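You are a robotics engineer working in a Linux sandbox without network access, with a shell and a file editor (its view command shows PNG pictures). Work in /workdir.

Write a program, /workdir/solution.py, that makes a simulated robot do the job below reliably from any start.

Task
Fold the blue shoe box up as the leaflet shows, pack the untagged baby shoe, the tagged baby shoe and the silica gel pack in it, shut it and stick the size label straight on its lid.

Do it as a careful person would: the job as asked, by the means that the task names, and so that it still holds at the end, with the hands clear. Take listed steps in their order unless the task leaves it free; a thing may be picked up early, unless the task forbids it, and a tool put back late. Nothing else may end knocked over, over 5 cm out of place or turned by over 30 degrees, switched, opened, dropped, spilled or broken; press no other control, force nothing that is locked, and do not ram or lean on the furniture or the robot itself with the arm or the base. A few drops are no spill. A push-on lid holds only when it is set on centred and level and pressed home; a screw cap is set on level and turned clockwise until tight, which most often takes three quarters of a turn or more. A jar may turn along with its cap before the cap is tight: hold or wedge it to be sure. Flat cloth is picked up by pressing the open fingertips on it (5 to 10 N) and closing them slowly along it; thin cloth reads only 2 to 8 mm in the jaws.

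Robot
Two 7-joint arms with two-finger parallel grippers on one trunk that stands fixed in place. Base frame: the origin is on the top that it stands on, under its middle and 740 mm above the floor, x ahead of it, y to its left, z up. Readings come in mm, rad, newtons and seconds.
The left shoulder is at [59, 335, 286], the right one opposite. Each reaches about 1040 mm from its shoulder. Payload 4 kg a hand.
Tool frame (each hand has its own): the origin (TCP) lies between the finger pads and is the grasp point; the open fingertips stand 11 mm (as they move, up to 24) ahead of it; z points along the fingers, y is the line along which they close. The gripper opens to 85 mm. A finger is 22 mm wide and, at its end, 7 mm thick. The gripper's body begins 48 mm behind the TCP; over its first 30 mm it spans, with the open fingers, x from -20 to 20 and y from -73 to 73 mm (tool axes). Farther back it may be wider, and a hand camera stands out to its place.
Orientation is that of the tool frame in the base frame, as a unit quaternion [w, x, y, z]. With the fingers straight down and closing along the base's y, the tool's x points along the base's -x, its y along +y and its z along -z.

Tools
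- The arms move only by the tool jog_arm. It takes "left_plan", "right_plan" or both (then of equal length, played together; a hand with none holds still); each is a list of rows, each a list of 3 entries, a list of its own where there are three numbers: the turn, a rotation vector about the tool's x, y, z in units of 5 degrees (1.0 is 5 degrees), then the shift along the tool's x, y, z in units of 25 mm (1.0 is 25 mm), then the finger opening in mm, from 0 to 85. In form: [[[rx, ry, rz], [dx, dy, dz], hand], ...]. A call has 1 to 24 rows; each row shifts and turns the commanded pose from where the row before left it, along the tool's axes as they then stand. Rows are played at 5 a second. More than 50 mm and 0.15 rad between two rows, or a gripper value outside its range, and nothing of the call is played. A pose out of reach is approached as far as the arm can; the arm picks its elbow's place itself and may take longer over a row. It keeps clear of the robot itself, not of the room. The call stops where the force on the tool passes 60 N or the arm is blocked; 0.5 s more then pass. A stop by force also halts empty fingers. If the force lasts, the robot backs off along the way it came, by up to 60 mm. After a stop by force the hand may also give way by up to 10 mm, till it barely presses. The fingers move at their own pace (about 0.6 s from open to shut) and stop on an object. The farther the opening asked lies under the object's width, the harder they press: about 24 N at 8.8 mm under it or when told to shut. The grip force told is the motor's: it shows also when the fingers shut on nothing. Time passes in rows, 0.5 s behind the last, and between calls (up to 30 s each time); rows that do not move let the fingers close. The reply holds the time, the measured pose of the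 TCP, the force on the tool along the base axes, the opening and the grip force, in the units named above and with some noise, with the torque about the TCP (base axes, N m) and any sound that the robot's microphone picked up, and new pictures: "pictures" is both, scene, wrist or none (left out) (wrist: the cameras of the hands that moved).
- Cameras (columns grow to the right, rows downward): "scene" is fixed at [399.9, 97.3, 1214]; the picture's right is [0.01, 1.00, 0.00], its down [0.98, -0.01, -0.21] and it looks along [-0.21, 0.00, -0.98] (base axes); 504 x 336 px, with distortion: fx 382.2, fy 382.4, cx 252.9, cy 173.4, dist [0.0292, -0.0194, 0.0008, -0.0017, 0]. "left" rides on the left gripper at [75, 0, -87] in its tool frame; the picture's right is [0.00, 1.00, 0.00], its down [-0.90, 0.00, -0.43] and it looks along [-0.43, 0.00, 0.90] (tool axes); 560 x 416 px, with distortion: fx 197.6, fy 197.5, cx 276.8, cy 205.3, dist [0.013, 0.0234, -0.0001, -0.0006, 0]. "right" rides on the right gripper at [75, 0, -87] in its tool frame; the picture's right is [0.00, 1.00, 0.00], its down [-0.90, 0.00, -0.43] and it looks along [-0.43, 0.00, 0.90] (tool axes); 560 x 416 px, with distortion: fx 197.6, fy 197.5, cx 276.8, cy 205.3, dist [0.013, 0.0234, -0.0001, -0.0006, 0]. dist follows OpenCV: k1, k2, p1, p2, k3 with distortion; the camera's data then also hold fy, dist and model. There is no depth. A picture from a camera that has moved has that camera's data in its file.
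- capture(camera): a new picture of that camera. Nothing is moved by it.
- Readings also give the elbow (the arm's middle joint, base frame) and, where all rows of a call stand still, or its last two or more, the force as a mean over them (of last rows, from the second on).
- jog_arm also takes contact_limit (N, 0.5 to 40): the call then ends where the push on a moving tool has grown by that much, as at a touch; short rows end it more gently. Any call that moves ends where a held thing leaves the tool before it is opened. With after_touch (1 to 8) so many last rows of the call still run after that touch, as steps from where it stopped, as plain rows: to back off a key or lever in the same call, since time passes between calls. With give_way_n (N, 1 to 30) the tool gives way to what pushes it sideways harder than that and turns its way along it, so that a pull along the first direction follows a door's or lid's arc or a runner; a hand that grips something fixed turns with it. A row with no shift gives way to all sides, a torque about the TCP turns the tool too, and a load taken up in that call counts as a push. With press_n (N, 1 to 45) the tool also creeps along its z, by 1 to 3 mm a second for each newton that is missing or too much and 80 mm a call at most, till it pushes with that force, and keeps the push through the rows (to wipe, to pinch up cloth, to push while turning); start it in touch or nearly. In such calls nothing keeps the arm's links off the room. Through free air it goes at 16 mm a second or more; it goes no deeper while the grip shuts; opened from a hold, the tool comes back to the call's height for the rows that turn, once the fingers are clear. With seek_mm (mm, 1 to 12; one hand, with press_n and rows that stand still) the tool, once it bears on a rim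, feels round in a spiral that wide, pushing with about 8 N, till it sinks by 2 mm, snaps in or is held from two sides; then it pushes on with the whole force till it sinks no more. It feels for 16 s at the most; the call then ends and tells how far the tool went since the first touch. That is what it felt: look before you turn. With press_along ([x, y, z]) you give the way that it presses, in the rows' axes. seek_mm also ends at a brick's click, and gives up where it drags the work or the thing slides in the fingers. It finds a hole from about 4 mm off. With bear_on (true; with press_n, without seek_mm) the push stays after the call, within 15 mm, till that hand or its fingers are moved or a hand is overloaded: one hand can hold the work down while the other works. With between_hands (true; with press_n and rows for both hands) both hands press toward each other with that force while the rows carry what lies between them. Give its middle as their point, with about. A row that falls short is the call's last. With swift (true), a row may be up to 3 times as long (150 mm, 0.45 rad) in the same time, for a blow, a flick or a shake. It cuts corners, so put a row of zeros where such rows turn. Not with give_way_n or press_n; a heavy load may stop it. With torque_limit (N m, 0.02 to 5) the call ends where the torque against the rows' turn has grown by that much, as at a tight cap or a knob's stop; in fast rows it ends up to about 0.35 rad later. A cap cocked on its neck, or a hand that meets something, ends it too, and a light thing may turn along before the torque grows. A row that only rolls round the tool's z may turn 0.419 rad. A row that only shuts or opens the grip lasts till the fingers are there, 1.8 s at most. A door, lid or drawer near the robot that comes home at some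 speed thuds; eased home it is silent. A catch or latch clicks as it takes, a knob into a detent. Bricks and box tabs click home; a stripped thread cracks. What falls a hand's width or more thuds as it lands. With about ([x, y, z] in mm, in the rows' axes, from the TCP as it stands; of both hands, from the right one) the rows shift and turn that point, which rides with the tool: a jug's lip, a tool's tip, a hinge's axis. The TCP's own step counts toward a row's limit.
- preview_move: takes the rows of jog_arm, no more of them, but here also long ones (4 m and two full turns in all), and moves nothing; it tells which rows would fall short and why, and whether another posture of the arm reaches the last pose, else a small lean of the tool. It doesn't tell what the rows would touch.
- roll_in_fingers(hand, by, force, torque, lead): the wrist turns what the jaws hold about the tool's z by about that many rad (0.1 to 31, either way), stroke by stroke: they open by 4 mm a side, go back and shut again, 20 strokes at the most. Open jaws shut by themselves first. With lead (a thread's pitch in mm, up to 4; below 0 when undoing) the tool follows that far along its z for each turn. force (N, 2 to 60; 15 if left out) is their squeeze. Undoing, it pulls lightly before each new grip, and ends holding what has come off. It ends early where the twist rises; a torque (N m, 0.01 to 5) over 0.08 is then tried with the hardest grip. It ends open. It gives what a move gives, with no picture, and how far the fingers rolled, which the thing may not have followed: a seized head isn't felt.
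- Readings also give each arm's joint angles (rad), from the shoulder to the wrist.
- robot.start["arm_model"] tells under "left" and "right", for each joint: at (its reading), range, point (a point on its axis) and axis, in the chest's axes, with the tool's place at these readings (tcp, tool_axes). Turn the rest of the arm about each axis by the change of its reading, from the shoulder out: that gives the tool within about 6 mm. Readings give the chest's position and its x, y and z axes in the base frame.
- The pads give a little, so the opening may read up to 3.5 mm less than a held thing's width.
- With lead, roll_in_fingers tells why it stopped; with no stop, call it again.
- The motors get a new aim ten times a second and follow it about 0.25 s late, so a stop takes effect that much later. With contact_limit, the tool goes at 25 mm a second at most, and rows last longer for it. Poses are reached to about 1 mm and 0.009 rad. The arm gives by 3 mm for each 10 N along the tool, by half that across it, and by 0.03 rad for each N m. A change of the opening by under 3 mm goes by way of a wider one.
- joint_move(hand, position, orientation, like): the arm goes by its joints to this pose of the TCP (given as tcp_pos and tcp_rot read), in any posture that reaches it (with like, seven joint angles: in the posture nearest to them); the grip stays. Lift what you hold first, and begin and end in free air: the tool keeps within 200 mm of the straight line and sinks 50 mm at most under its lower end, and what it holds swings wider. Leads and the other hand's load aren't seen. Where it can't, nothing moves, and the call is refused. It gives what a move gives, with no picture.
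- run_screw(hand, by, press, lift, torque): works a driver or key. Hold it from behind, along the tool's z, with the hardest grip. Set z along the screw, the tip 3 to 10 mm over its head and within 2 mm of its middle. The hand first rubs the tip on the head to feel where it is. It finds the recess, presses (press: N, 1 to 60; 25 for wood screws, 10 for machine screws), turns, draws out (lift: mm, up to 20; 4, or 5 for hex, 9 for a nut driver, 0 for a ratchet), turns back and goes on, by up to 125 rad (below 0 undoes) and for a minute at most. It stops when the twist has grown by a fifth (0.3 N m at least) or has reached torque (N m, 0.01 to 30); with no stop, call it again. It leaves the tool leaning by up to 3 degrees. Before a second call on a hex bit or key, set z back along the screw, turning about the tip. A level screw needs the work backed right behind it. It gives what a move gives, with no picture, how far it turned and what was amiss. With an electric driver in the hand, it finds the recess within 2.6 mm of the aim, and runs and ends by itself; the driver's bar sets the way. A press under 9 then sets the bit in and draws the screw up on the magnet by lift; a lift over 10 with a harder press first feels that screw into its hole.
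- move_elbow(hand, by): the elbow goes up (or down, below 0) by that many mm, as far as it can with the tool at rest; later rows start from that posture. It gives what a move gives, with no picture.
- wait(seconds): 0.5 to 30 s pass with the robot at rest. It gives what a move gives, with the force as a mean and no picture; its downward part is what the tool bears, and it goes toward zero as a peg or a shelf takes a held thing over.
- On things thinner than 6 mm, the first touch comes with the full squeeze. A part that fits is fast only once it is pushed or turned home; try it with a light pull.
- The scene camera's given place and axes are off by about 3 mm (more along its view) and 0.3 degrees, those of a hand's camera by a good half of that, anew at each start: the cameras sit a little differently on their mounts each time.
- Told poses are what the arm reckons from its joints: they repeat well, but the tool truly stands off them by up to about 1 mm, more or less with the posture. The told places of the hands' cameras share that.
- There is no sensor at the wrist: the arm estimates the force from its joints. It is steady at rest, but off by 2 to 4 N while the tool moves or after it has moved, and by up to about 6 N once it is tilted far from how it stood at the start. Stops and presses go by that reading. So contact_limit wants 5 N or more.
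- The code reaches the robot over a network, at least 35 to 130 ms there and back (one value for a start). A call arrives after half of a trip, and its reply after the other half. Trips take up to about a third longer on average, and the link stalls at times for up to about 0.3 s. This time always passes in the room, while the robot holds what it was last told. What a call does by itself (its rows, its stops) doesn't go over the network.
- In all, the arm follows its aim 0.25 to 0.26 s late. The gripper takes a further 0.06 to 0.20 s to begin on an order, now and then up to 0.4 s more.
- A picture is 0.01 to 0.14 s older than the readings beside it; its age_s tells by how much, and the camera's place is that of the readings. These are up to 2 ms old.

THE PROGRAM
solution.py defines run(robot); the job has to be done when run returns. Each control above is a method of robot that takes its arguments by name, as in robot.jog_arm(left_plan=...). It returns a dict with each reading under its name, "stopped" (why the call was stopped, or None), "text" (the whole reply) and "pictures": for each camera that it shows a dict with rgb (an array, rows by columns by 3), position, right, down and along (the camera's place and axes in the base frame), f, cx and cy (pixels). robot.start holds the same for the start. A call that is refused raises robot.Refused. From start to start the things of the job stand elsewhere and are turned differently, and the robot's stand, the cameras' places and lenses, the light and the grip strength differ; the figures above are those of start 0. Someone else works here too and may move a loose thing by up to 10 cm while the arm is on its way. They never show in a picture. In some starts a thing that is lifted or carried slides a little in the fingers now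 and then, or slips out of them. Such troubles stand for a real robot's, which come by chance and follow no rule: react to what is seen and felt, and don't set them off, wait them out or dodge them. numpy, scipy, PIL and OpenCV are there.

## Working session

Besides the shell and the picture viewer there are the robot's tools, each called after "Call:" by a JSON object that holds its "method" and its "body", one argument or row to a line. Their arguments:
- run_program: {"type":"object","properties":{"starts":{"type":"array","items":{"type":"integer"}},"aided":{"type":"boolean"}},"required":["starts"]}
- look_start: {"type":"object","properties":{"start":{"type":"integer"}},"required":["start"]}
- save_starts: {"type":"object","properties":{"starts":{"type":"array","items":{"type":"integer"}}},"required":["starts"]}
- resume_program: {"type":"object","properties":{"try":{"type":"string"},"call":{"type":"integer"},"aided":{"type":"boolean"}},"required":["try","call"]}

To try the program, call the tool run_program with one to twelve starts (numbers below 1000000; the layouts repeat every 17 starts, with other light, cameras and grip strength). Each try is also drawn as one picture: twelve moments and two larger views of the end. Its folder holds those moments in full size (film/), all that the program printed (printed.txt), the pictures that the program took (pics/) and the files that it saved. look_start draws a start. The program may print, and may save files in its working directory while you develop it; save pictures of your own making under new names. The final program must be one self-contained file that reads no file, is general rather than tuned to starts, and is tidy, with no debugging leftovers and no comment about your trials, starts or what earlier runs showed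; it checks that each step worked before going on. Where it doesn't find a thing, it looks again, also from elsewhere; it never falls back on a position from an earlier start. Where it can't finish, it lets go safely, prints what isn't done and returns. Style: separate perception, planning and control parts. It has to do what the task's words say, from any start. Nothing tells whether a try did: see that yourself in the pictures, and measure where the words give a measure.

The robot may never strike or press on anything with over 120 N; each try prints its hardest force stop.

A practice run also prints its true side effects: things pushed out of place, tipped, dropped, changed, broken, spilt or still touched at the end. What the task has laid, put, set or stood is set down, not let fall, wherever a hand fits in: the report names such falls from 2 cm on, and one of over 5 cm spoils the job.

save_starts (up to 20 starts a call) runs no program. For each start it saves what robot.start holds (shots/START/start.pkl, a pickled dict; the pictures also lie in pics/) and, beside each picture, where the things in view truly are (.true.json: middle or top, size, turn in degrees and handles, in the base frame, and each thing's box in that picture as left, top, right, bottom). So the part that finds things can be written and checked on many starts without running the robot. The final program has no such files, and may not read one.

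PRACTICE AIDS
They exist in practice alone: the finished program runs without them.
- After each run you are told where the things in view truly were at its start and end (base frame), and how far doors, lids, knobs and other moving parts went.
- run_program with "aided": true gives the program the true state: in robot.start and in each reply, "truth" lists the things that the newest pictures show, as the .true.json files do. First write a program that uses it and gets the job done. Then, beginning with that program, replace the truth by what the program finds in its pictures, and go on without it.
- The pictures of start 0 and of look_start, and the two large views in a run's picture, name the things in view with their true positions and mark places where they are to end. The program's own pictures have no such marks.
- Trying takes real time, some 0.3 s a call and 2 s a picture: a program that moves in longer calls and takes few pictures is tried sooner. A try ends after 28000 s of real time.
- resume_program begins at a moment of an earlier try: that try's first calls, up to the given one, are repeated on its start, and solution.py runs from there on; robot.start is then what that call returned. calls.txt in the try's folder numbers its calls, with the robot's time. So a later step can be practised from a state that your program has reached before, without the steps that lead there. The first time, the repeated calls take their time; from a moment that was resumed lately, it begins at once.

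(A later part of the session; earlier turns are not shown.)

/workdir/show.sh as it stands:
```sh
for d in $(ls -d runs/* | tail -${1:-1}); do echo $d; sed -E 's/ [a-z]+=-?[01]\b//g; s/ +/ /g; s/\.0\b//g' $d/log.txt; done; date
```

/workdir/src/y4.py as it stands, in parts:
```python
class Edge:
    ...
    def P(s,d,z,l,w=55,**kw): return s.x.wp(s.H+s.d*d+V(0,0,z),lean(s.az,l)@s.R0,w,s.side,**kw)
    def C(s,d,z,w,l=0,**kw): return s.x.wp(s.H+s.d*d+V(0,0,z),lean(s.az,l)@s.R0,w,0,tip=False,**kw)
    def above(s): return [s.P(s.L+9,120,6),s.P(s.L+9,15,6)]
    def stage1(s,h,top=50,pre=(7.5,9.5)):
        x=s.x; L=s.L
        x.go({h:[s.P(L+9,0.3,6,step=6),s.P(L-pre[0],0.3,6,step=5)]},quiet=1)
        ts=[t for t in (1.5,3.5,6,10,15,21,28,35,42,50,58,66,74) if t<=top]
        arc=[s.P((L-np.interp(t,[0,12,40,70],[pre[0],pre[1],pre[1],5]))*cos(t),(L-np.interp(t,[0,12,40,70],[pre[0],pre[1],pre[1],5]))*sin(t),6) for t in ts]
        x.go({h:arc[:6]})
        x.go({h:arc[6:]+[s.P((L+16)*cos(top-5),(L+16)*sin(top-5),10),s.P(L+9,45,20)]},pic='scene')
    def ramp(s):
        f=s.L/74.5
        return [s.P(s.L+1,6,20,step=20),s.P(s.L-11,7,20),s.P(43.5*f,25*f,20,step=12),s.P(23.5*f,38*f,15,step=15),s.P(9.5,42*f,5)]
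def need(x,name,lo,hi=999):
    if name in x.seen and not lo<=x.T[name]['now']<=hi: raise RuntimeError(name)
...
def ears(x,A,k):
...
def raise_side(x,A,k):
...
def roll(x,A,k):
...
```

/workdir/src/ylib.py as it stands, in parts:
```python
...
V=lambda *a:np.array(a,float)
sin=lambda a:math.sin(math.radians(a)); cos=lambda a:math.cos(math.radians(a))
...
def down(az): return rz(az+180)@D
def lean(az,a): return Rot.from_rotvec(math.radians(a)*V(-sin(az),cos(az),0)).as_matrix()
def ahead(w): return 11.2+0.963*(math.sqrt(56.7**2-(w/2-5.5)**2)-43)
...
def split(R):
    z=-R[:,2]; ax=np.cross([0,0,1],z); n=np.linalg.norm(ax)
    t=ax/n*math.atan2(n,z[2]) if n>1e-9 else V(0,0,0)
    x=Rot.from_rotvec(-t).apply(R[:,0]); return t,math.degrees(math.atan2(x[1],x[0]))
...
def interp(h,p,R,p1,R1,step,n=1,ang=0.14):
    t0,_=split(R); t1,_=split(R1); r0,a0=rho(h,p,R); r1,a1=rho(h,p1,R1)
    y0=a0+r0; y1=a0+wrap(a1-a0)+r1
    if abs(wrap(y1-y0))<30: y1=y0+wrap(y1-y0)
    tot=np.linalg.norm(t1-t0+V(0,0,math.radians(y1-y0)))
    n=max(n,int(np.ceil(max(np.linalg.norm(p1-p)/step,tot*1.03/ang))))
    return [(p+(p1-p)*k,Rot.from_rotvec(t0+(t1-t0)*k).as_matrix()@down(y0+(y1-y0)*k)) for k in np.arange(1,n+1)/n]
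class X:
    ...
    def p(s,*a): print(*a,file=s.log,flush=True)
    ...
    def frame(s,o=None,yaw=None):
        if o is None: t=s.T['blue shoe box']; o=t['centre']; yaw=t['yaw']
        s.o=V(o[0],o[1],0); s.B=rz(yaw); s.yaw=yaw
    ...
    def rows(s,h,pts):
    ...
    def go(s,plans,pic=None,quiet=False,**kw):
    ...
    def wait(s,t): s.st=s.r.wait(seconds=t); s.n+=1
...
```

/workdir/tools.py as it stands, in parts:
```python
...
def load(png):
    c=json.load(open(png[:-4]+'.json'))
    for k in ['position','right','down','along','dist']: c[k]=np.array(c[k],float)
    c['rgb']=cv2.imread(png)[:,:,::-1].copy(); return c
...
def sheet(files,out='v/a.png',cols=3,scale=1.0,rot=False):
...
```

View /workdir/v/a.png

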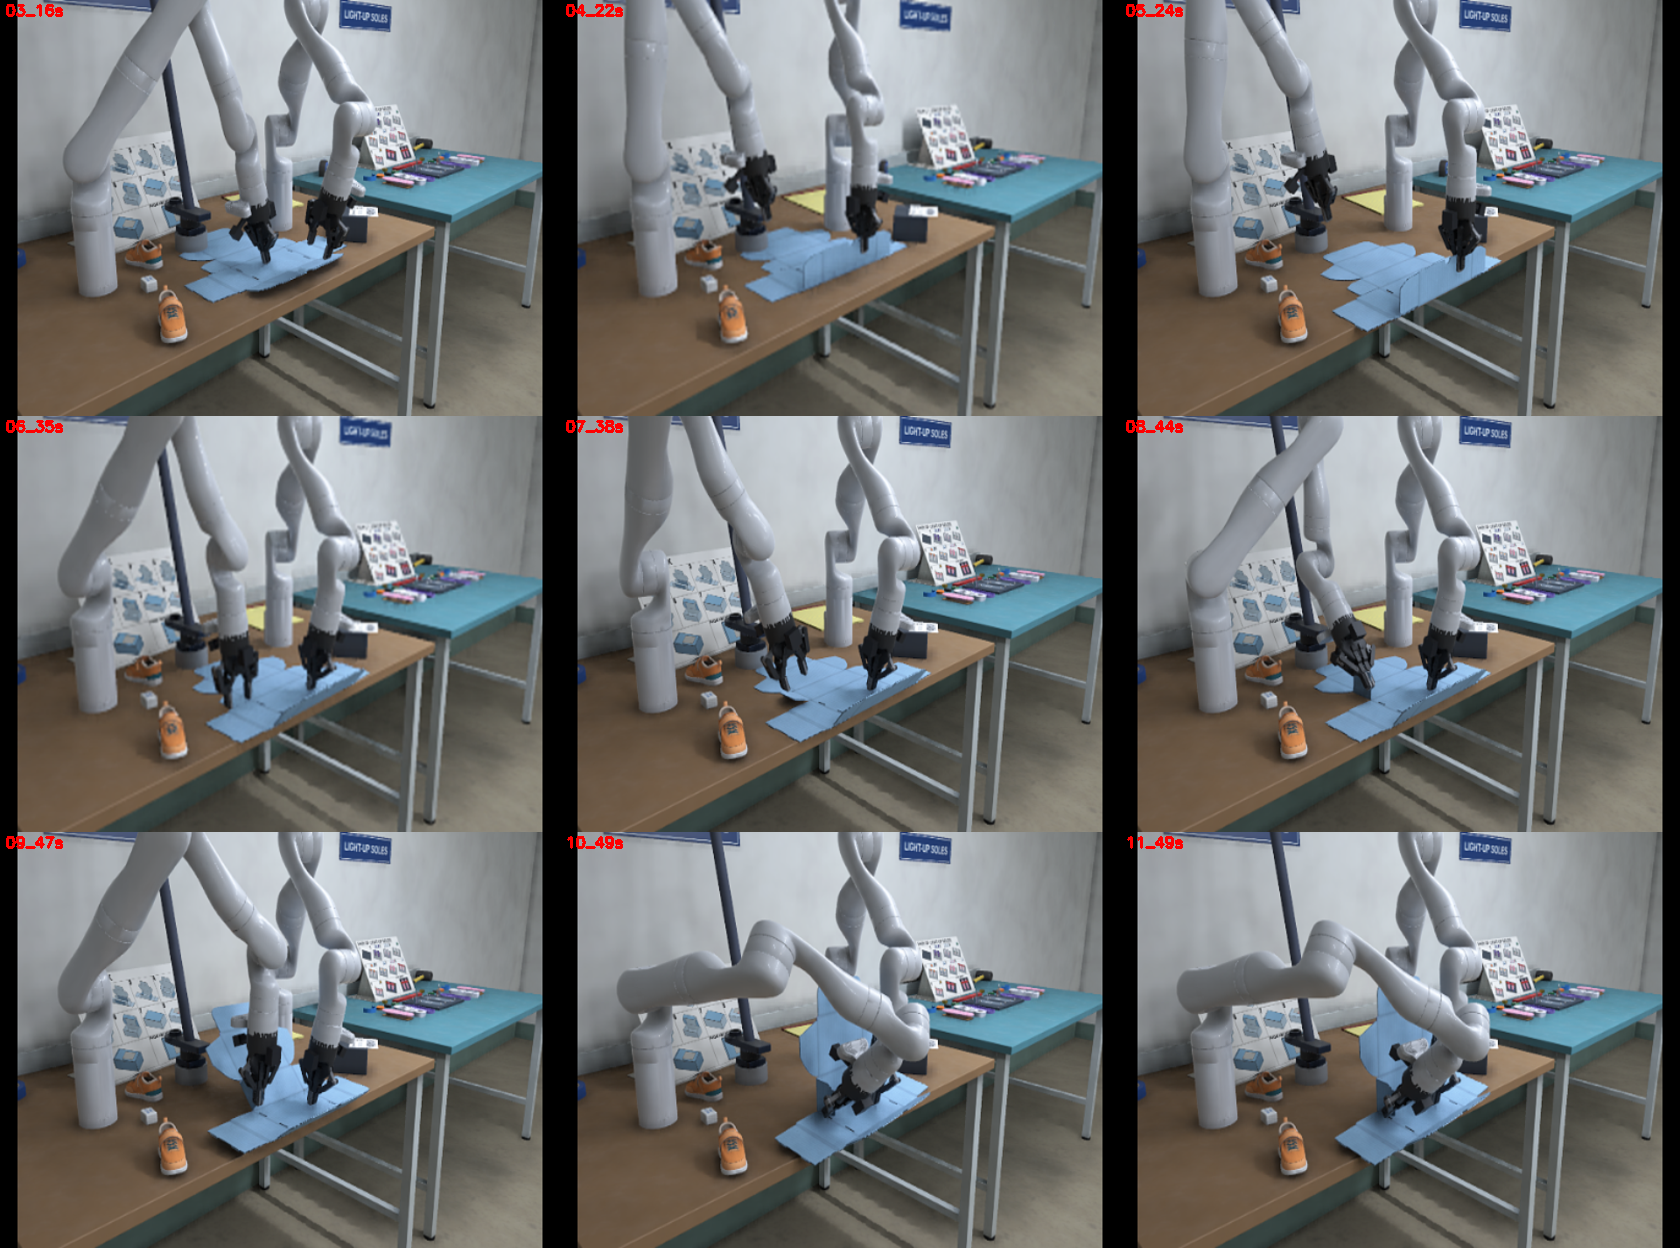

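```bash
cd /workdir; cat > src/y5.py <<'E'
def front(x,A,Bh,s):
    wp=x.wp; RA=lean(90+90*s,15)@down(180); e=Edge(x,(45*s,-66.5),-90,74.5,90-90*s)
    x.go({A:[wp((-15*s,40,150),RA,0),wp((-15*s,40,15),RA)],Bh:e.above()},quiet=1)
    x.go({A:[wp((-15*s,40,-7),RA,step=6)]},quiet=1)
    e.stage1(Bh)
    e=Edge(x,(80*s,-66.5),-90,74.5,90-90*s)
    over=lambda t,**k:e.P(60*cos(t)+1.5*sin(t),1.5+60*sin(t)-1.5*cos(t),0,**k)
    x.go({Bh:[e.P(83,45,20)]+e.ramp()+[e.P(-10,58,0,step=15)]+[over(t) for t in (110,120,130,136,142,148,154)]},pic='scene')
    x.wait(10)
    x.go({Bh:[over(t) for t in (140,125,110,95)]+[e.C(0,64,40,n=2)]},pic='scene')
    x.go({Bh:[e.C(0,64,0,n=3)]})
    x.go({A:[wp((-15*s,40,60),RA),wp((-150*s,105,130),RA)]},quiet=1)
def drag(x,Bh,s,o,yaw):
    x.frame(o,yaw); x.go({Bh:[x.wp((80*s,-66.5,64),down(90-90*s),tip=False,step=25)]},pic='scene')
def back(x,A,Bh,s):
    wp=x.wp; k=-s; RB=down(90-90*s); e=Edge(x,(105*k,107),90-90*k,63,90); RP=lean(-90,15)@RB
    x.go({Bh:[wp((80*s,-66.5,64),RB,25,tip=False,n=2),wp((80*s,-66.5,95),RB,25),wp((50*s,40,95),RP,0),wp((50*s,40,12),RP),wp((50*s,40,-7),RP,step=6)],A:e.above()},pic='scene')
    e.stage1(A)
    def at(t,l=None,dz=0,**kw):
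        R=lean(-90,t-50 if l is None else l)@e.R0; c=V(105*k,66.5+54*cos(t)-44*sin(t),1.5+54*sin(t)+44*cos(t)+dz)-5.5*R[:,2]
        return wp(c,R,tip=False,**kw)
    x.go({A:e.ramp()+[e.C(0,52,20,n=2),at(0),at(0,w=0,n=3)]},pic='scene')
    x.go({A:[at(t) for t in (3,7,12,18,25,33,41,48)]},pic='scene'); need(x,'back wall',35)
    x.go({A:[at(t) for t in (56,64,72,80,87,92)]},pic='scene'); need(x,'back wall',80)
    x.go({A:[at(92,None,-11,step=4)]},pic='scene')
    x.go({Bh:[wp((60*s,20,100),RP),wp((170*s,-60,130),RB)]},pic='scene')
E
cat > src/m.py <<'E'
def run(robot):
    x=X(robot); x.frame()
    try:
        front(x,'right','left',1)
        drag(x,'left',1,(425,60),90)
        x.frame()
        back(x,'right','left',1)
        x.frame()
        ears(x,'left',1)
        raise_side(x,'left',1)
        roll(x,'left',1)
    except RuntimeError as e: x.p('ABORT',e)
E
cat src/ylib.py src/y4.py src/y5.py src/m.py > solution.py
```

```text
(no output)
```

Call:
{"method": "run_program", "body": {
  "starts": [16],
  "aided": true
}}

```text
start 16: the program ran to its end; ended at 76 s after 25 calls; force stops 0; side effects: shoebox left back ear is still touched; picture: runs/021_start16/film.png
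truly, at the start (base frame, mm): blue shoe box middle [276.0, 90.0, 2.0], turned 88.0 degrees; untagged baby shoe middle [356.0, -306.0, 31.0], turned -113.0 degrees; blue shoe box inside top [272.0, 90.0, 3.0], turned 88.0 degrees; tagged baby shoe middle [11.0, -168.0, 31.0], turned 103.0 degrees; silica gel pack middle [157.0, -242.0, 13.0], turned 171.0 degrees; size label middle [327.0, 458.0, 75.0], turned 124.0 degrees; shoe strap middle [363.0, -309.0, 46.0], turned to -0.0 degrees (shut 0.0, open 110.0); blue shoe box front wall middle [380.0, 87.0, 2.0], turned to 0.0 degrees (shut 90.0, open 0.0); blue shoe box right front ear middle [382.0, 222.0, 2.0], turned to -0.0 degrees (shut 90.0, open 0.0); blue shoe box left front ear middle [375.0, -48.0, 2.0], turned to -0.0 degrees (shut 90.0, open 0.0); blue shoe box right outer wall middle [280.0, 236.0, 2.0], turned to -0.0 degrees (shut 90.0, open 0.0); blue shoe box left inner wall middle [270.0, -137.0, 2.0], turned to 0.0 degrees (shut 90.0, open 0.0); blue shoe box right wall top middle [281.0, 277.0, 2.0], turned to 0.0 degrees (shut 90.0, open 0.0); blue shoe box left wall top middle [271.0, -97.0, 2.0], turned to 0.0 degrees (shut 90.0, open 0.0); blue shoe box right inner wall middle [282.0, 317.0, 2.0], turned to 0.0 degrees (shut 90.0, open 0.0); blue shoe box left outer wall middle [272.0, -56.0, 2.0], turned to -0.0 degrees (shut 90.0, open 0.0)
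truly, at the end (base frame, mm): blue shoe box middle [383.0, 80.0, 2.0], turned 112.0 degrees; untagged baby shoe middle [356.0, -306.0, 31.0], turned -113.0 degrees; blue shoe box inside top [379.0, 79.0, 3.0], turned 112.0 degrees; tagged baby shoe middle [11.0, -168.0, 31.0], turned 103.0 degrees; silica gel pack middle [157.0, -242.0, 13.0], turned 171.0 degrees; size label middle [327.0, 458.0, 75.0], turned 124.0 degrees; blue shoe box left back ear middle [391.0, -42.0, 38.0], turned to 68.6 degrees (shut 90.0, open 0.0); blue shoe box left outer wall middle [438.0, -55.0, 2.0], turned to 0.2 degrees (shut 90.0, open 0.0); blue shoe box left wall top middle [453.0, -93.0, 2.0], turned to -0.0 degrees (shut 90.0, open 0.0); blue shoe box left lid wing middle [369.0, -61.0, 142.0], turned to 0.2 degrees (shut 90.0, open 0.0); blue shoe box left front ear middle [503.0, -16.0, 37.0], turned to -12.8 degrees (shut 90.0, open 0.0); blue shoe box right front ear middle [397.0, 232.0, 38.0], turned to -3.6 degrees (shut 90.0, open 0.0); blue shoe box left inner wall middle [468.0, -130.0, 2.0], turned to -0.0 degrees (shut 90.0, open 0.0); blue shoe box back wall middle [321.0, 55.0, 39.0], turned to 90.2 degrees (shut 90.0, open 0.0); blue shoe box front wall middle [446.0, 106.0, 39.0], turned to 87.2 degrees (shut 90.0, open 0.0); blue shoe box lid middle [322.0, 55.0, 142.0], turned to 0.2 degrees (shut 90.0, open 0.0)
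truly, parts that move: shoe strap turns from 0 (shut) to 110 (open) degrees: -0 at the start, -0 to -0 on the way, -0 at the end; blue shoe box front wall turns from 90 (shut) to 0 (open) degrees: 0 at the start, 0 to 147 on the way, 87.2 at the end; blue shoe box right front ear turns from 90 (shut) to 0 (open) degrees: -0 at the start, -27.9 to -0 on the way, -3.6 at the end; blue shoe box left front ear turns from 90 (shut) to 0 (open) degrees: -0 at the start, -27.9 to -0 on the way, -12.8 at the end; blue shoe box right outer wall turns from 90 (shut) to 0 (open) degrees: -0 at the start, -0 to 0.2 on the way, 0.1 at the end; blue shoe box left inner wall turns from 90 (shut) to 0 (open) degrees: 0 at the start, 0 to 0 on the way, -0 at the end; blue shoe box right wall top turns from 90 (shut) to 0 (open) degrees: 0 at the start, 0 to 0 on the way, -0 at the end; blue shoe box left wall top turns from 90 (shut) to 0 (open) degrees: 0 at the start, 0 to 0 on the way, -0 at the end
```

```bash
cd /workdir; sh show.sh
```

```text
runs/021_start16
5 t14 l err [ 1.4 -7.1 0.5] F [ 1.5 -11.1 -2.4] w 56.8
6 t16 l err [ 0.9 1. -0.4] F [-0.6 2.2 1.7] w 55.2
 ANG 6 fw=16 box [275, 91, 2] 89 0
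7 t20 l err [-1. -3.5 6. ] F [ 1.7 -4.8 14.7] w 56.8
 ANG 7 fw=144 rfe=-17 lfe=-17 box [275, 91, 2] 89 0
9 t33 l err [-0.2 0.7 0. ] F [-0.4 1.3 -0.3] w 40.4
 ANG 9 rfe=-13 fw=87 lfe=-13 box [275, 91, 2] 89 0
10 t34 l err [0.2 0.8 0.2] F [-1.7 3.8 0.1] w 3.2
12 t38 l err [ 0.6 0.2 -0.3] F [0.1 1.7 0.8] w 2.8
 ANG 12 rfe=-13 fw=90 box [424, 62, 2] 90 1
14 t46 l err [-0.1 -0.3 10. ] F [ 0.9 4.6 23.8] w 0 r err [ 0.7 -0.4 -0.2] F [1.3 2.1 0.6] w 54.8
 ANG 14 fw=87 rfe=-13 box [424, 62, 2] 90 0
16 t50 r err [-5.9 0.7 -0.5] F [-10.4 2.9 2.1] w 56.4
17 t52 r err [ 0.1 -0.2 -0.2] F [0.9 0.4 0.1] w 54.8
 ANG 17 lbe=17 fw=87 rfe=-13 box [424, 62, 2] 90 0
18 t58 r err [ 1.7 -0.4 -0.1] F [ 3.6 -1. 0.7] w 3.2
 ANG 18 lbe=90 fw=87 rfe=-13 box [424, 62, 2] 90 0
19 t61 r err [ 0.7 0.9 -0.9] F [ 1.1 4.2 -2.8] w 2.8
 ANG 19 lbe=90 bw=47 fw=87 rfe=-13 box [424, 61, 2] 90 0
20 t64 r err [0.4 0.9 2.7] F [-3.6 6.3 4.1] w 3.2
 ANG 20 lbe=90 bw=87 lfe=-13 fw=87 l=-12 box [426, 62, 2] 91 0
21 t65 r err [ 0.6 -0.5 12.7] F [-6.2 6.1 23.8] w 3.2
 ANG 21 lbe=91 bw=88 lfe=-13 fw=87 l=-15 box [426, 62, 2] 91 0
22 t67 l err [0.4 0.7 0.6] F [-1.2 0.6 1.8] w 0
 ANG 22 lbe=87 lfe=-13 bw=90 rfe=-13 fw=87 box [420, 67, 2] 94 0
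24 t74 l err [0.5 0.6 0.4] F [-0.1 -0.6 0.1] w 0
 ANG 24 lbe=69 fw=91 lfe=-13 rfe=-4 bw=90 box [384, 80, 2] 111 0
25 t76 l err [0.5 0.1 0.7] F [-0.7 1.1 1.2] w 0
 ANG 25 lbe=69 lfe=-13 rfe=-4 bw=90 fw=87 box [383, 80, 2] 112 0
ABORT right front ear
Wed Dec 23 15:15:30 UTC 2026
```

```bash
cd /workdir; python -c "
from tools import *
import glob
sheet(sorted(glob.glob('runs/021_start16/film/*.png'))[6:12])
"
```

```text
(no output)
```

View /workdir/v/a.png

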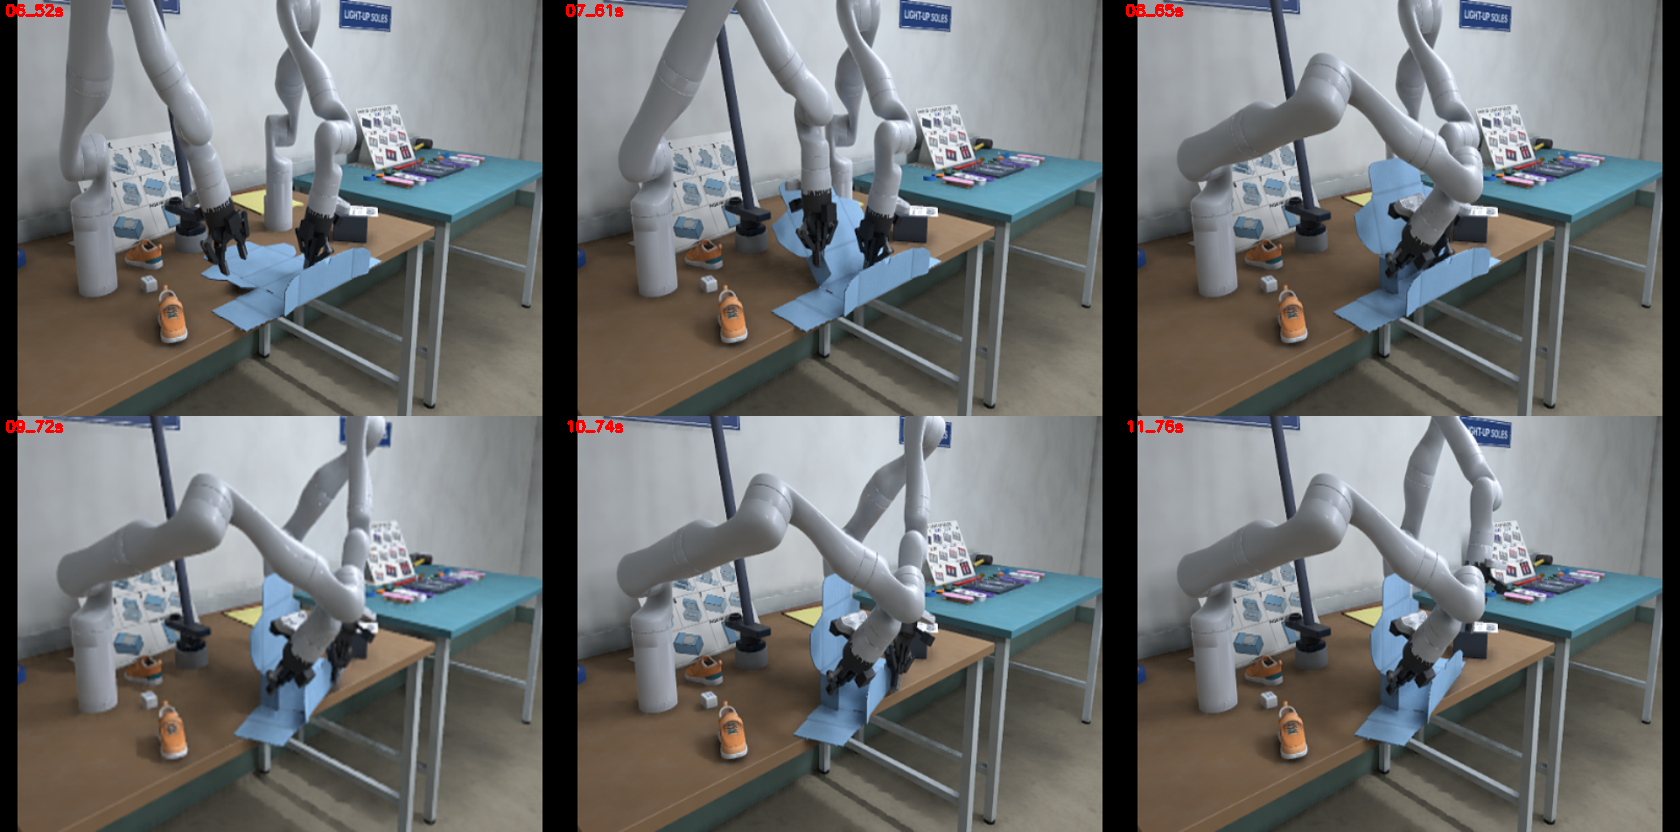

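```bash
cd /workdir; cat >> src/ylib.py <<'E'
import pickle
_go=X.go
def go(s,*a,**k):
    try: return _go(s,*a,**k)
    finally: s.keep()
def keep(s):
    s.states=getattr(s,'states',{}); s.states[s.n]=dict(cmd={h:(p.tolist(),R.tolist()) for h,(p,R) in s.cmd.items()},w=dict(s.w),o=s.o.tolist(),yaw=s.yaw)
    json.dump(s.states,open('state.json','w'))
def restore(s,d,n):
    s.cmd={h:(np.array(p),np.array(R)) for h,(p,R) in d['cmd'].items()}; s.w=d['w']; s.frame(d['o'],d['yaw']); s.n=n
X.go=go; X.keep=keep; X.restore=restore
E
cat > mk.py <<'E'
import sys,json,glob
files=[a for a in sys.argv[1:] if not a.isdigit()]; nums=[a for a in sys.argv[1:] if a.isdigit()]
src=''.join(open('src/%s.py'%f).read() for f in files)
if nums:
    d=json.load(open(glob.glob('runs/%s_*'%nums[0])[0]+'/state.json')); n=int(nums[1]); k=max(int(i) for i in d if int(i)<=n)
    src+='\nSTATE=(%r,%d)\n'%(d[str(k)],n)
open('solution.py','w').write(src)
E
cat > src/m.py <<'E'
def run(robot):
    x=X(robot); x.frame((424,62),90); x.n=21
    try:
        wp=x.wp; k=-1; s=1; RB=down(0); e=Edge(x,(105*k,107),90-90*k,63,90); RP=lean(-90,15)@RB
        def at(t,l=None,dz=0,**kw):
            R=lean(-90,t-50 if l is None else l)@e.R0; c=V(105*k,66.5+54*cos(t)-44*sin(t),1.5+54*sin(t)+44*cos(t)+dz)-5.5*R[:,2]
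            return wp(c,R,tip=False,**kw)
        x.rows('right',[at(92,None,-11,w=0)]); x.rows('left',[wp((50*s,40,-7),RP,0)])
        x.go({'right':[at(92,50,-14,n=3)]},pic='scene')
        x.go({'left':[wp((60*s,20,100),RP),wp((170*s,-60,130),RB)]},pic='scene')
        x.frame()
        ears(x,'left',1)
        raise_side(x,'left',1)
        roll(x,'left',1)
    except RuntimeError as e: x.p('ABORT',e)
E
python mk.py ylib y4 y5 m
```

```text
(no output)
```

Call:
{"method": "resume_program", "body": {
  "try": "021_start16",
  "call": 21,
  "aided": true
}}

```text
start 16: the program ran to its end; ended at 117 s after 22 calls; force stops 0; side effects: shoebox front is still touched; shoebox left back ear is still touched; picture: runs/022_start16/film.png
truly, at the start (base frame, mm): blue shoe box middle [276.0, 90.0, 2.0], turned 88.0 degrees; untagged baby shoe middle [356.0, -306.0, 31.0], turned -113.0 degrees; blue shoe box inside top [272.0, 90.0, 3.0], turned 88.0 degrees; tagged baby shoe middle [11.0, -168.0, 31.0], turned 103.0 degrees; silica gel pack middle [157.0, -242.0, 13.0], turned 171.0 degrees; size label middle [327.0, 458.0, 75.0], turned 124.0 degrees; shoe strap middle [363.0, -309.0, 46.0], turned to -0.0 degrees (shut 0.0, open 110.0); blue shoe box front wall middle [380.0, 87.0, 2.0], turned to 0.0 degrees (shut 90.0, open 0.0); blue shoe box right front ear middle [382.0, 222.0, 2.0], turned to -0.0 degrees (shut 90.0, open 0.0); blue shoe box left front ear middle [375.0, -48.0, 2.0], turned to -0.0 degrees (shut 90.0, open 0.0); blue shoe box right outer wall middle [280.0, 236.0, 2.0], turned to -0.0 degrees (shut 90.0, open 0.0); blue shoe box left inner wall middle [270.0, -137.0, 2.0], turned to 0.0 degrees (shut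 90.0, open 0.0); blue shoe box right wall top middle [281.0, 277.0, 2.0], turned to 0.0 degrees (shut 90.0, open 0.0); blue shoe box left wall top middle [271.0, -97.0, 2.0], turned to 0.0 degrees (shut 90.0, open 0.0); blue shoe box right inner wall middle [282.0, 317.0, 2.0], turned to 0.0 degrees (shut 90.0, open 0.0); blue shoe box left outer wall middle [272.0, -56.0, 2.0], turned to -0.0 degrees (shut 90.0, open 0.0)
truly, at the end (base frame, mm): blue shoe box middle [456.0, 38.0, 2.0], turned 73.0 degrees; untagged baby shoe middle [356.0, -306.0, 31.0], turned -113.0 degrees; blue shoe box inside top [452.0, 39.0, 3.0], turned 73.0 degrees; tagged baby shoe middle [11.0, -168.0, 31.0], turned 103.0 degrees; silica gel pack middle [157.0, -242.0, 13.0], turned 171.0 degrees; size label middle [327.0, 458.0, 75.0], turned 124.0 degrees; blue shoe box left back ear middle [393.0, -42.0, 37.0], turned to 107.4 degrees (shut 90.0, open 0.0); blue shoe box right lid wing middle [445.0, 173.0, 141.0], turned to -4.1 degrees (shut 90.0, open 0.0); blue shoe box left outer wall middle [413.0, -101.0, 2.0], turned to 0.3 degrees (shut 90.0, open 0.0); blue shoe box right back ear middle [435.0, 186.0, 38.0], turned to 1.3 degrees (shut 90.0, open 0.0); blue shoe box left lid wing middle [372.0, -67.0, 140.0], turned to 0.2 degrees (shut 90.0, open 0.0); blue shoe box left front ear middle [483.0, -111.0, 38.0], turned to -9.8 degrees (shut 90.0, open 0.0); blue shoe box back wall middle [394.0, 58.0, 39.0], turned to 92.1 degrees (shut 90.0, open 0.0); blue shoe box left wall top middle [400.0, -140.0, 2.0], turned to -0.0 degrees (shut 90.0, open 0.0); blue shoe box lid middle [409.0, 53.0, 140.0], turned to 10.7 degrees (shut 90.0, open 0.0); blue shoe box front wall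 middle [518.0, 19.0, 39.0], turned to 92.0 degrees (shut 90.0, open 0.0)
truly, parts that move: shoe strap turns from 0 (shut) to 110 (open) degrees: -0 at the start, -0 to -0 on the way, -0 at the end; blue shoe box front wall turns from 90 (shut) to 0 (open) degrees: 0 at the start, 0 to 147 on the way, 92 at the end; blue shoe box right front ear turns from 90 (shut) to 0 (open) degrees: -0 at the start, -27.9 to 169.1 on the way, 88.1 at the end; blue shoe box left front ear turns from 90 (shut) to 0 (open) degrees: -0 at the start, -27.9 to -0 on the way, -9.8 at the end; blue shoe box right outer wall turns from 90 (shut) to 0 (open) degrees: -0 at the start, -0 to 0.3 on the way, 0.1 at the end; blue shoe box left inner wall turns from 90 (shut) to 0 (open) degrees: 0 at the start, 0 to 0 on the way, -0 at the end; blue shoe box right wall top turns from 90 (shut) to 0 (open) degrees: 0 at the start, 0 to 1 on the way, 0.6 at the end; blue shoe box left wall top turns from 90 (shut) to 0 (open) degrees: 0 at the start, 0 to 0 on the way, -0 at the end
```

```bash
cd /workdir; sh show.sh
```

```text
runs/022_start16
22 t66 r err [ 0.5 -3.3 12.2] F [-6.2 0.5 22.5] w 3.2
 ANG 22 lbe=90 bw=91 lfe=-13 fw=87 l=-24 box [426, 62, 2] 91 0
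23 t68 l err [0.8 0.3 0.4] F [-1.2 0.8 1. ] w 0
 ANG 23 lbe=86 lfe=-11 rfe=-13 bw=92 fw=87 l=-6 box [418, 67, 2] 94 0
25 t76 l err [-0.4 0.9 0.6] F [-1.5 0.8 0.6] w 0
 ANG 25 rfe=169 lbe=86 fw=87 lfe=-10 bw=92 box [415, 66, 2] 95 0
26 t78 l err [0. 0.7 0.5] F [-0.6 0.7 0. ] w 0
 ANG 26 lbe=86 lfe=-9 bw=92 box [415, 67, 2] 95 0
27 t81 l err [1.2 0.6 1. ] F [4.5 2.7 1.5] w 0
 ANG 27 rbe=2 lbe=99 lfe=-10 bw=92 rfe=88 box [443, 53, 2] 80 0
28 t84 l err [ 13.9 -12.3 6.5] F [31.2 -7.1 11.1] w 0
 ANG 28 lbe=106 low=2 lfe=-10 bw=92 fw=92 box [451, 34, 4] 75 1
29 t86 l err [-0.3 0.2 0.8] F [-0.6 0.1 1.1] w 0
 ANG 29 lbe=106 lfe=-10 bw=92 rlw=3 fw=92 l=2 box [455, 42, 2] 73 0
30 t87 l err [0.8 0.8 0. ] F [-1.1 1.6 0.6] w 54.8
32 t91 l err [0.6 0.4 0.9] F [-0.7 1.2 -1.5] w 55.2
33 t93 l err [0.6 0.4 1.2] F [-0.6 0.2 0. ] w 55.2
 ANG 33 lbe=106 lfe=-10 bw=92 fw=92 l=2 box [454, 42, 2] 74 0
34 t96 l err [-0.5 -0.3 0.6] F [-0.2 0.2 0.1] w 54.8
 ANG 34 lbe=106 rlw=3 lfe=-10 bw=92 fw=92 box [454, 42, 2] 74 0
35 t99 l err [0.3 0.7 0.2] F [-0.1 0.9 -0.5] w 9.2
 ANG 35 lbe=106 rlw=3 lfe=-10 bw=92 l=6 fw=92 box [454, 42, 2] 74 0
37 t105 l err [-0. 0.5 1.1] F [-0.7 1.3 0.2] w 50.4
 ANG 37 lbe=106 lfe=-10 bw=92 fw=92 l=2 rlw=3 box [454, 42, 2] 74 0
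38 t107 l err [-0.2 0.4 0.8] F [-0.3 -0.3 1.1] w 50.4
 ANG 38 lbe=106 rlw=3 lfe=-10 bw=92 fw=92 l=2 box [454, 42, 2] 74 0
39 t109 l err [1.2 1. 1.2] F [3.1 1.9 5. ] w 52.4
 ANG 39 lbe=106 rlw=3 lfe=-10 bw=92 l=8 box [454, 42, 2] 74 0
40 t111 l err [ 7.4 0.1 15.7] F [20.8 11.3 36.2] w 52
 ANG 40 lbe=106 rlw=-19 lfe=-10 bw=92 l=24 box [458, 36, 1] 72 0
41 t112 l err [-2.6 -5.1 9.1] F [-1.2 -1.7 19.2] w 15.2
 ANG 41 lbe=107 rlw=-10 lfe=-10 bw=92 rfe=88 box [458, 36, 2] 72 0
42 t114 l err [-3.1 -4.7 7.9] F [-4.1 -1.8 14.8] w 0
 ANG 42 lbe=107 rlw=-6 lfe=-10 bw=92 rfe=88 box [457, 38, 2] 73 0
43 t117 l err [0.4 0.7 0.7] F [-0.5 1.4 -1.4] w 30
 ANG 43 lbe=107 rlw=-4 lfe=-10 bw=92 l=11 fw=92 box [456, 38, 2] 73 0
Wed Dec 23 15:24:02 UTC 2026
```

```bash
cd /workdir; ls runs/022_start16/film runs/022_start16/pics | tr '\n' ' '; python -c "
from tools import *
import glob
f=sorted(glob.glob('runs/022_start16/pics/*.png'))
f=[k for k in f if '000' not in k.split('/')[-1]]
print(f)
sheet(f[:9])
"
```

```text
runs/022_start16/film: 00_0s.png 01_20s.png 02_36s.png 03_58s.png 04_66s.png 05_76s.png 06_81s.png 07_91s.png 08_99s.png 09_109s.png 10_112s.png 11_117s.png  runs/022_start16/pics: 031_scene.json 031_scene.png 032_scene.json 032_scene.png 033_scene.json 033_scene.png 036_scene.json 036_scene.png 037_scene.json 037_scene.png 038_scene.json 038_scene.png 039_left.json 039_left.png 039_scene.json 039_scene.png 040_left.json 040_left.png 040_scene.json 040_scene.png 045_scene.json 045_scene.png 046_scene.json 046_scene.png 047_scene.json 047_scene.png 049_scene.json 049_scene.png 050_scene.json 050_scene.png 051_scene.json 051_scene.png 052_scene.json 052_scene.png 053_scene.json 053_scene.png 054_left.json 054_left.png 054_scene.json 054_scene.png 055_left.json 055_left.png 055_scene.json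 055_scene.png ['runs/022_start16/pics/031_scene.png', 'runs/022_start16/pics/032_scene.png', 'runs/022_start16/pics/033_scene.png', 'runs/022_start16/pics/036_scene.png', 'runs/022_start16/pics/037_scene.png', 'runs/022_start16/pics/038_scene.png', 'runs/022_start16/pics/039_left.png', 'runs/022_start16/pics/039_scene.png', 'runs/022_start16/pics/040_left.png', 'runs/022_start16/pics/040_scene.png', 'runs/022_start16/pics/045_scene.png', 'runs/022_start16/pics/046_scene.png', 'runs/022_start16/pics/047_scene.png', 'runs/022_start16/pics/049_scene.png', 'runs/022_start16/pics/050_scene.png', 'runs/022_start16/pics/051_scene.png', 'runs/022_start16/pics/052_scene.png', 'runs/022_start16/pics/053_scene.png', 'runs/022_start16/pics/054_left.png', 'runs/022_start16/pics/054_scene.png', 'runs/022_start16/pics/055_left.png', 'runs/022_start16/pics/055_scene.png']
```

View /workdir/v/a.png

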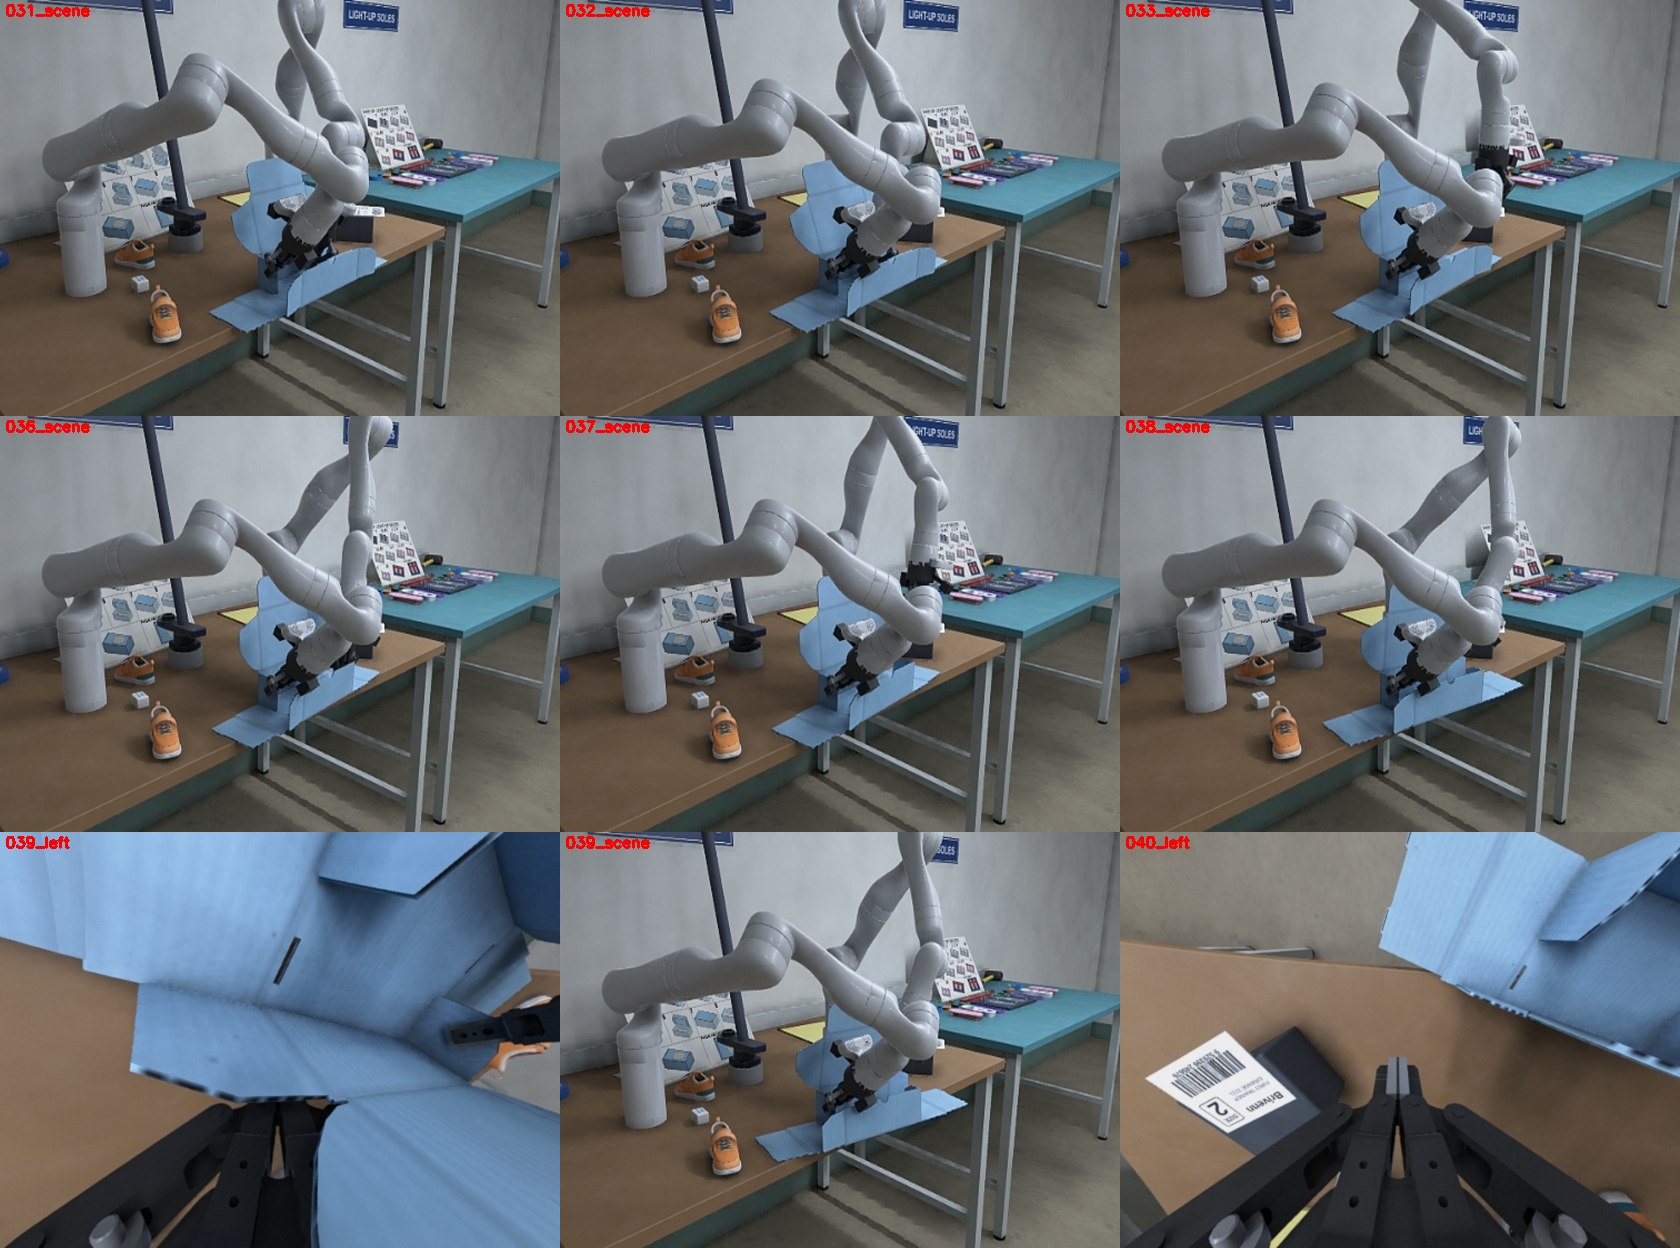

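```bash
cd /workdir; cat > geo.py <<'E'
import numpy as np, math, cv2
from scipy.spatial.transform import Rotation as Rot
exec(open('src/ylib.py').read())
def _mir(p,k): return [(k*u,v) for u,v in p]
PAN={'floor':(None,None,None,[(108,-66.5),(108,66.5),(-108,66.5),(-108,-66.5)]),
 'fw':('floor',(0,-66.5),(0,-1),[(105,-66.5),(105,-141),(-105,-141),(-105,-66.5)]),
 'bw':('floor',(0,66.5),(0,1),[(105,66.5),(105,142),(-105,142),(-105,66.5)]),
 'l':('bw',(0,142),(0,1),[(97,142),(97,271),(-97,271),(-97,142)]),
 'tf':('l',(0,271),(0,1),[(93,271),(93,341),(-93,341),(-93,271)])}
for k,c in((1,'r'),(-1,'l')):
    ear=[(105,69),(168,69),(168,123),(143,137),(105,139)]
    PAN[c+'fe']=('fw',(105*k,0),(k,0),[(k*u,-v) for u,v in ear]); PAN[c+'be']=('bw',(105*k,0),(k,0),_mir(ear,k))
    PAN[c+'lw']=('l',(97*k,0),(k,0),_mir([(97,144),(130,160),(145,175),(164,200),(164,243),(97,267)],k))
    PAN[c+'ow']=('floor',(108*k,0),(k,0),_mir([(108,-67.5),(183,-67.5),(183,67.5),(108,67.5)],k))
    PAN[c+'wt']=(c+'ow',(183*k,0),(k,0),_mir([(183,-65),(190,-65),(190,65),(183,65)],k))
    PAN[c+'iw']=(c+'wt',(190*k,0),(k,0),_mir([(190,-63.5),(264,-61),(264,61),(190,63.5)],k))
def frames(a):
    T={'floor':(np.eye(3),V(0,0,0))}
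    for n,(par,H,d,_) in PAN.items():
        if par is None: continue
        R=Rot.from_rotvec(math.radians(a.get(n,0))*V(d[1],-d[0],0)).as_matrix(); H=V(*H,1.5); R0,t0=T[par]
        T[n]=(R0@R,R0@(H-R@H)+t0)
    return T
def boxpts(x,y,h,st=4):
    g=np.stack(np.meshgrid(*[np.linspace(a,b,max(2,int(abs(b-a)/st)+1)) for a,b in(x,y,h)]),-1).reshape(-1,3); return g*[1,1,-1]
def seg(a,b,hx,st=3):
    n=int(np.hypot(a[0]-b[0],a[1]-b[1])/st)+2
    return np.array([(x,a[0]+(b[0]-a[0])*t,-(a[1]+(b[1]-a[1])*t)) for t in np.linspace(0,1,n) for x in np.linspace(-hx,hx,7)])
FIX={'palm':boxpts((-20,20),(-30,30),(48,100),5),'cam':boxpts((65,100),(-22,22),(83,112),5),'block':boxpts((-56,-30),(-20,20),(83,120),5),'white':boxpts((38,82),(-46,46),(140,170),7),
 'body':np.array([(r*cos(a),r*sin(a),-h) for h in range(95,330,8) for a in range(0,360,12) for r in [38 if h<150 else 46]])}
def hand(w):
    t=-ahead(w); y=w/2; K=np.interp(w,[0,85],[62,73]); out=dict(FIX)
    pad=np.vstack([seg((y,t),(y,t+37),11),seg((y,t),(y+7,t),11),seg((y+7,t),(y+13,t+15),11),seg((y+13,t+15),(y+13,t+33),11)])
    kn=np.vstack([seg((y+13,t+33),(y+31,t+45),14),seg((y+31,t+45),(K,60),14),seg((K,60),(38,100),18),seg((y+3,t+43),(13,57),18)])
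    for s,c in((1,'+'),(-1,'-')): out['pad'+c]=pad*[1,s,1]; out['kn'+c]=kn*[1,s,1]
    return out
def pdist(P,poly):
    q=np.array(poly,float); d=np.full(len(P),1e9); ins=np.ones(len(P),bool); a_=q; b_=np.roll(q,-1,0); sg=np.sign(np.sum(a_[:,0]*b_[:,1]-a_[:,1]*b_[:,0]))
    for a,b in zip(a_,b_):
        e=b-a; r=P[:,:2]-a; t=np.clip(r@e/(e@e),0,1); d=np.minimum(d,np.linalg.norm(r-t[:,None]*e,axis=1)); ins&=sg*(e[0]*r[:,1]-e[1]*r[:,0])>=0
    return np.hypot(np.where(ins,0,d),P[:,2]-1.5)-1.5
def pose(k,w):
    w=w if k['w'] is None else k['w']; return k['p']-k['R']@V(0,k['side']*w/2,ahead(w) if k['tip'] else 0),k['R'],w
def clear(k,a,w=0,lim=6):
    p,R,w=pose(k,w); T=frames(a); out=[]
    for hn,pts in hand(w).items():
        P=p+pts@R.T
        if P[:,2].min()<lim+3: out.append('%s/table %.0f'%(hn,P[:,2].min()))
        for n,(R0,t0) in T.items():
            d=pdist((P-t0)@R0,PAN[n][3]).min()
            if d<lim: out.append('%s/%s %.0f'%(hn,n,d))
    return ', '.join(out)
def draw(items,a,name='a',sc=1.5):
    "items: list of (waypoint,w); three views"
    ims=[]
    for ax,(i,j,xr,yr) in enumerate([(0,2,(-300,300),(-10,330)),(1,2,(-220,220),(-10,330)),(0,1,(-300,300),(-170,170))]):
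        im=np.full((int((yr[1]-yr[0])*sc),int((xr[1]-xr[0])*sc),3),255,np.uint8); px=lambda P:np.stack([(P[:,i]-xr[0])*sc,(yr[1]-P[:,j])*sc],1).astype(int)
        for m,(k,w) in enumerate(items):
            p,R,w=pose(k,w)
            for hn,pts in hand(w).items():
                for q in px(p+pts@R.T): cv2.circle(im,tuple(map(int,q)),0,(0,0,220) if 'pad' in hn else [(60,60,60),(0,140,0),(160,0,160)][m%3],-1)
        for n,(R0,t0) in frames(a).items(): cv2.polylines(im,[px(np.array([(u,v,1.5) for u,v in PAN[n][3]])@R0.T+t0)],True,(255,100,0),2)
        ims.append(im)
    top=np.hstack(ims[:2]); bot=np.full((ims[2].shape[0],top.shape[1],3),255,np.uint8); bot[:,:ims[2].shape[1]]=ims[2]
    cv2.imwrite('v/%s.png'%name,np.vstack([top,bot]))
class Dummy:
    wp=X.wp
x=Dummy(); wp=x.wp
E
cat > t1.py <<'E'
from geo import *
k=-1
def earpose(t,e,a=36,b=6,l=50):
    "wall t, ear e: fingertip centre at a along the ear, b along the wall"
    Rw=lean(-90,t); out=90-90*k; Re=lean(out,e-90)
    R=Rw@Re@lean(-90,-l)@down(90); p=V(105*k,66.5,1.5)+Rw@(Re@V(0,b,a)); return wp(p,R,0)
for t,e in[(0,90),(20,90),(45,85),(65,70),(75,60),(87,60),(87,50),(87,45),(87,40)]:
    print(t,e,clear(earpose(t,e),dict(bw=t,lbe=e,fw=87,lfe=-13,rfe=-13),lim=12))
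draw([(earpose(87,45),0)],dict(bw=87,lbe=45,fw=87,lfe=-13,rfe=-13))
E
python t1.py
```

```text
0 90 pad+/lbe -1, kn+/lbe 2, pad-/lbe -1, kn-/lbe 1
20 90 pad+/lbe -1, kn+/lbe 1, pad-/lbe -1, kn-/lbe 2
45 85 pad+/lbe 3, kn+/lbe 10, pad-/lbe -1, kn-/lbe 1
65 70 pad-/lbe 11, kn-/lbe 9
75 60 cam/l 12, pad+/table 10, pad+/floor 7, pad-/table 10, pad-/floor 7
87 60 cam/l 12, block/fw -1, pad+/table 2, pad+/floor -1, pad-/table 2, pad-/floor -1
87 50 cam/l 6, block/fw 3, pad+/table 2, pad+/floor -1, pad-/table 2, pad-/floor -1
87 45 cam/l 3, block/fw 10, pad+/table 2, pad+/floor -1, kn+/bw 11, kn+/l 9, pad-/table 2, pad-/floor -1
87 40 cam/l -0, pad+/table 2, pad+/floor -1, pad+/bw 11, kn+/bw 3, kn+/l 0, pad-/table 2, pad-/floor -1
```

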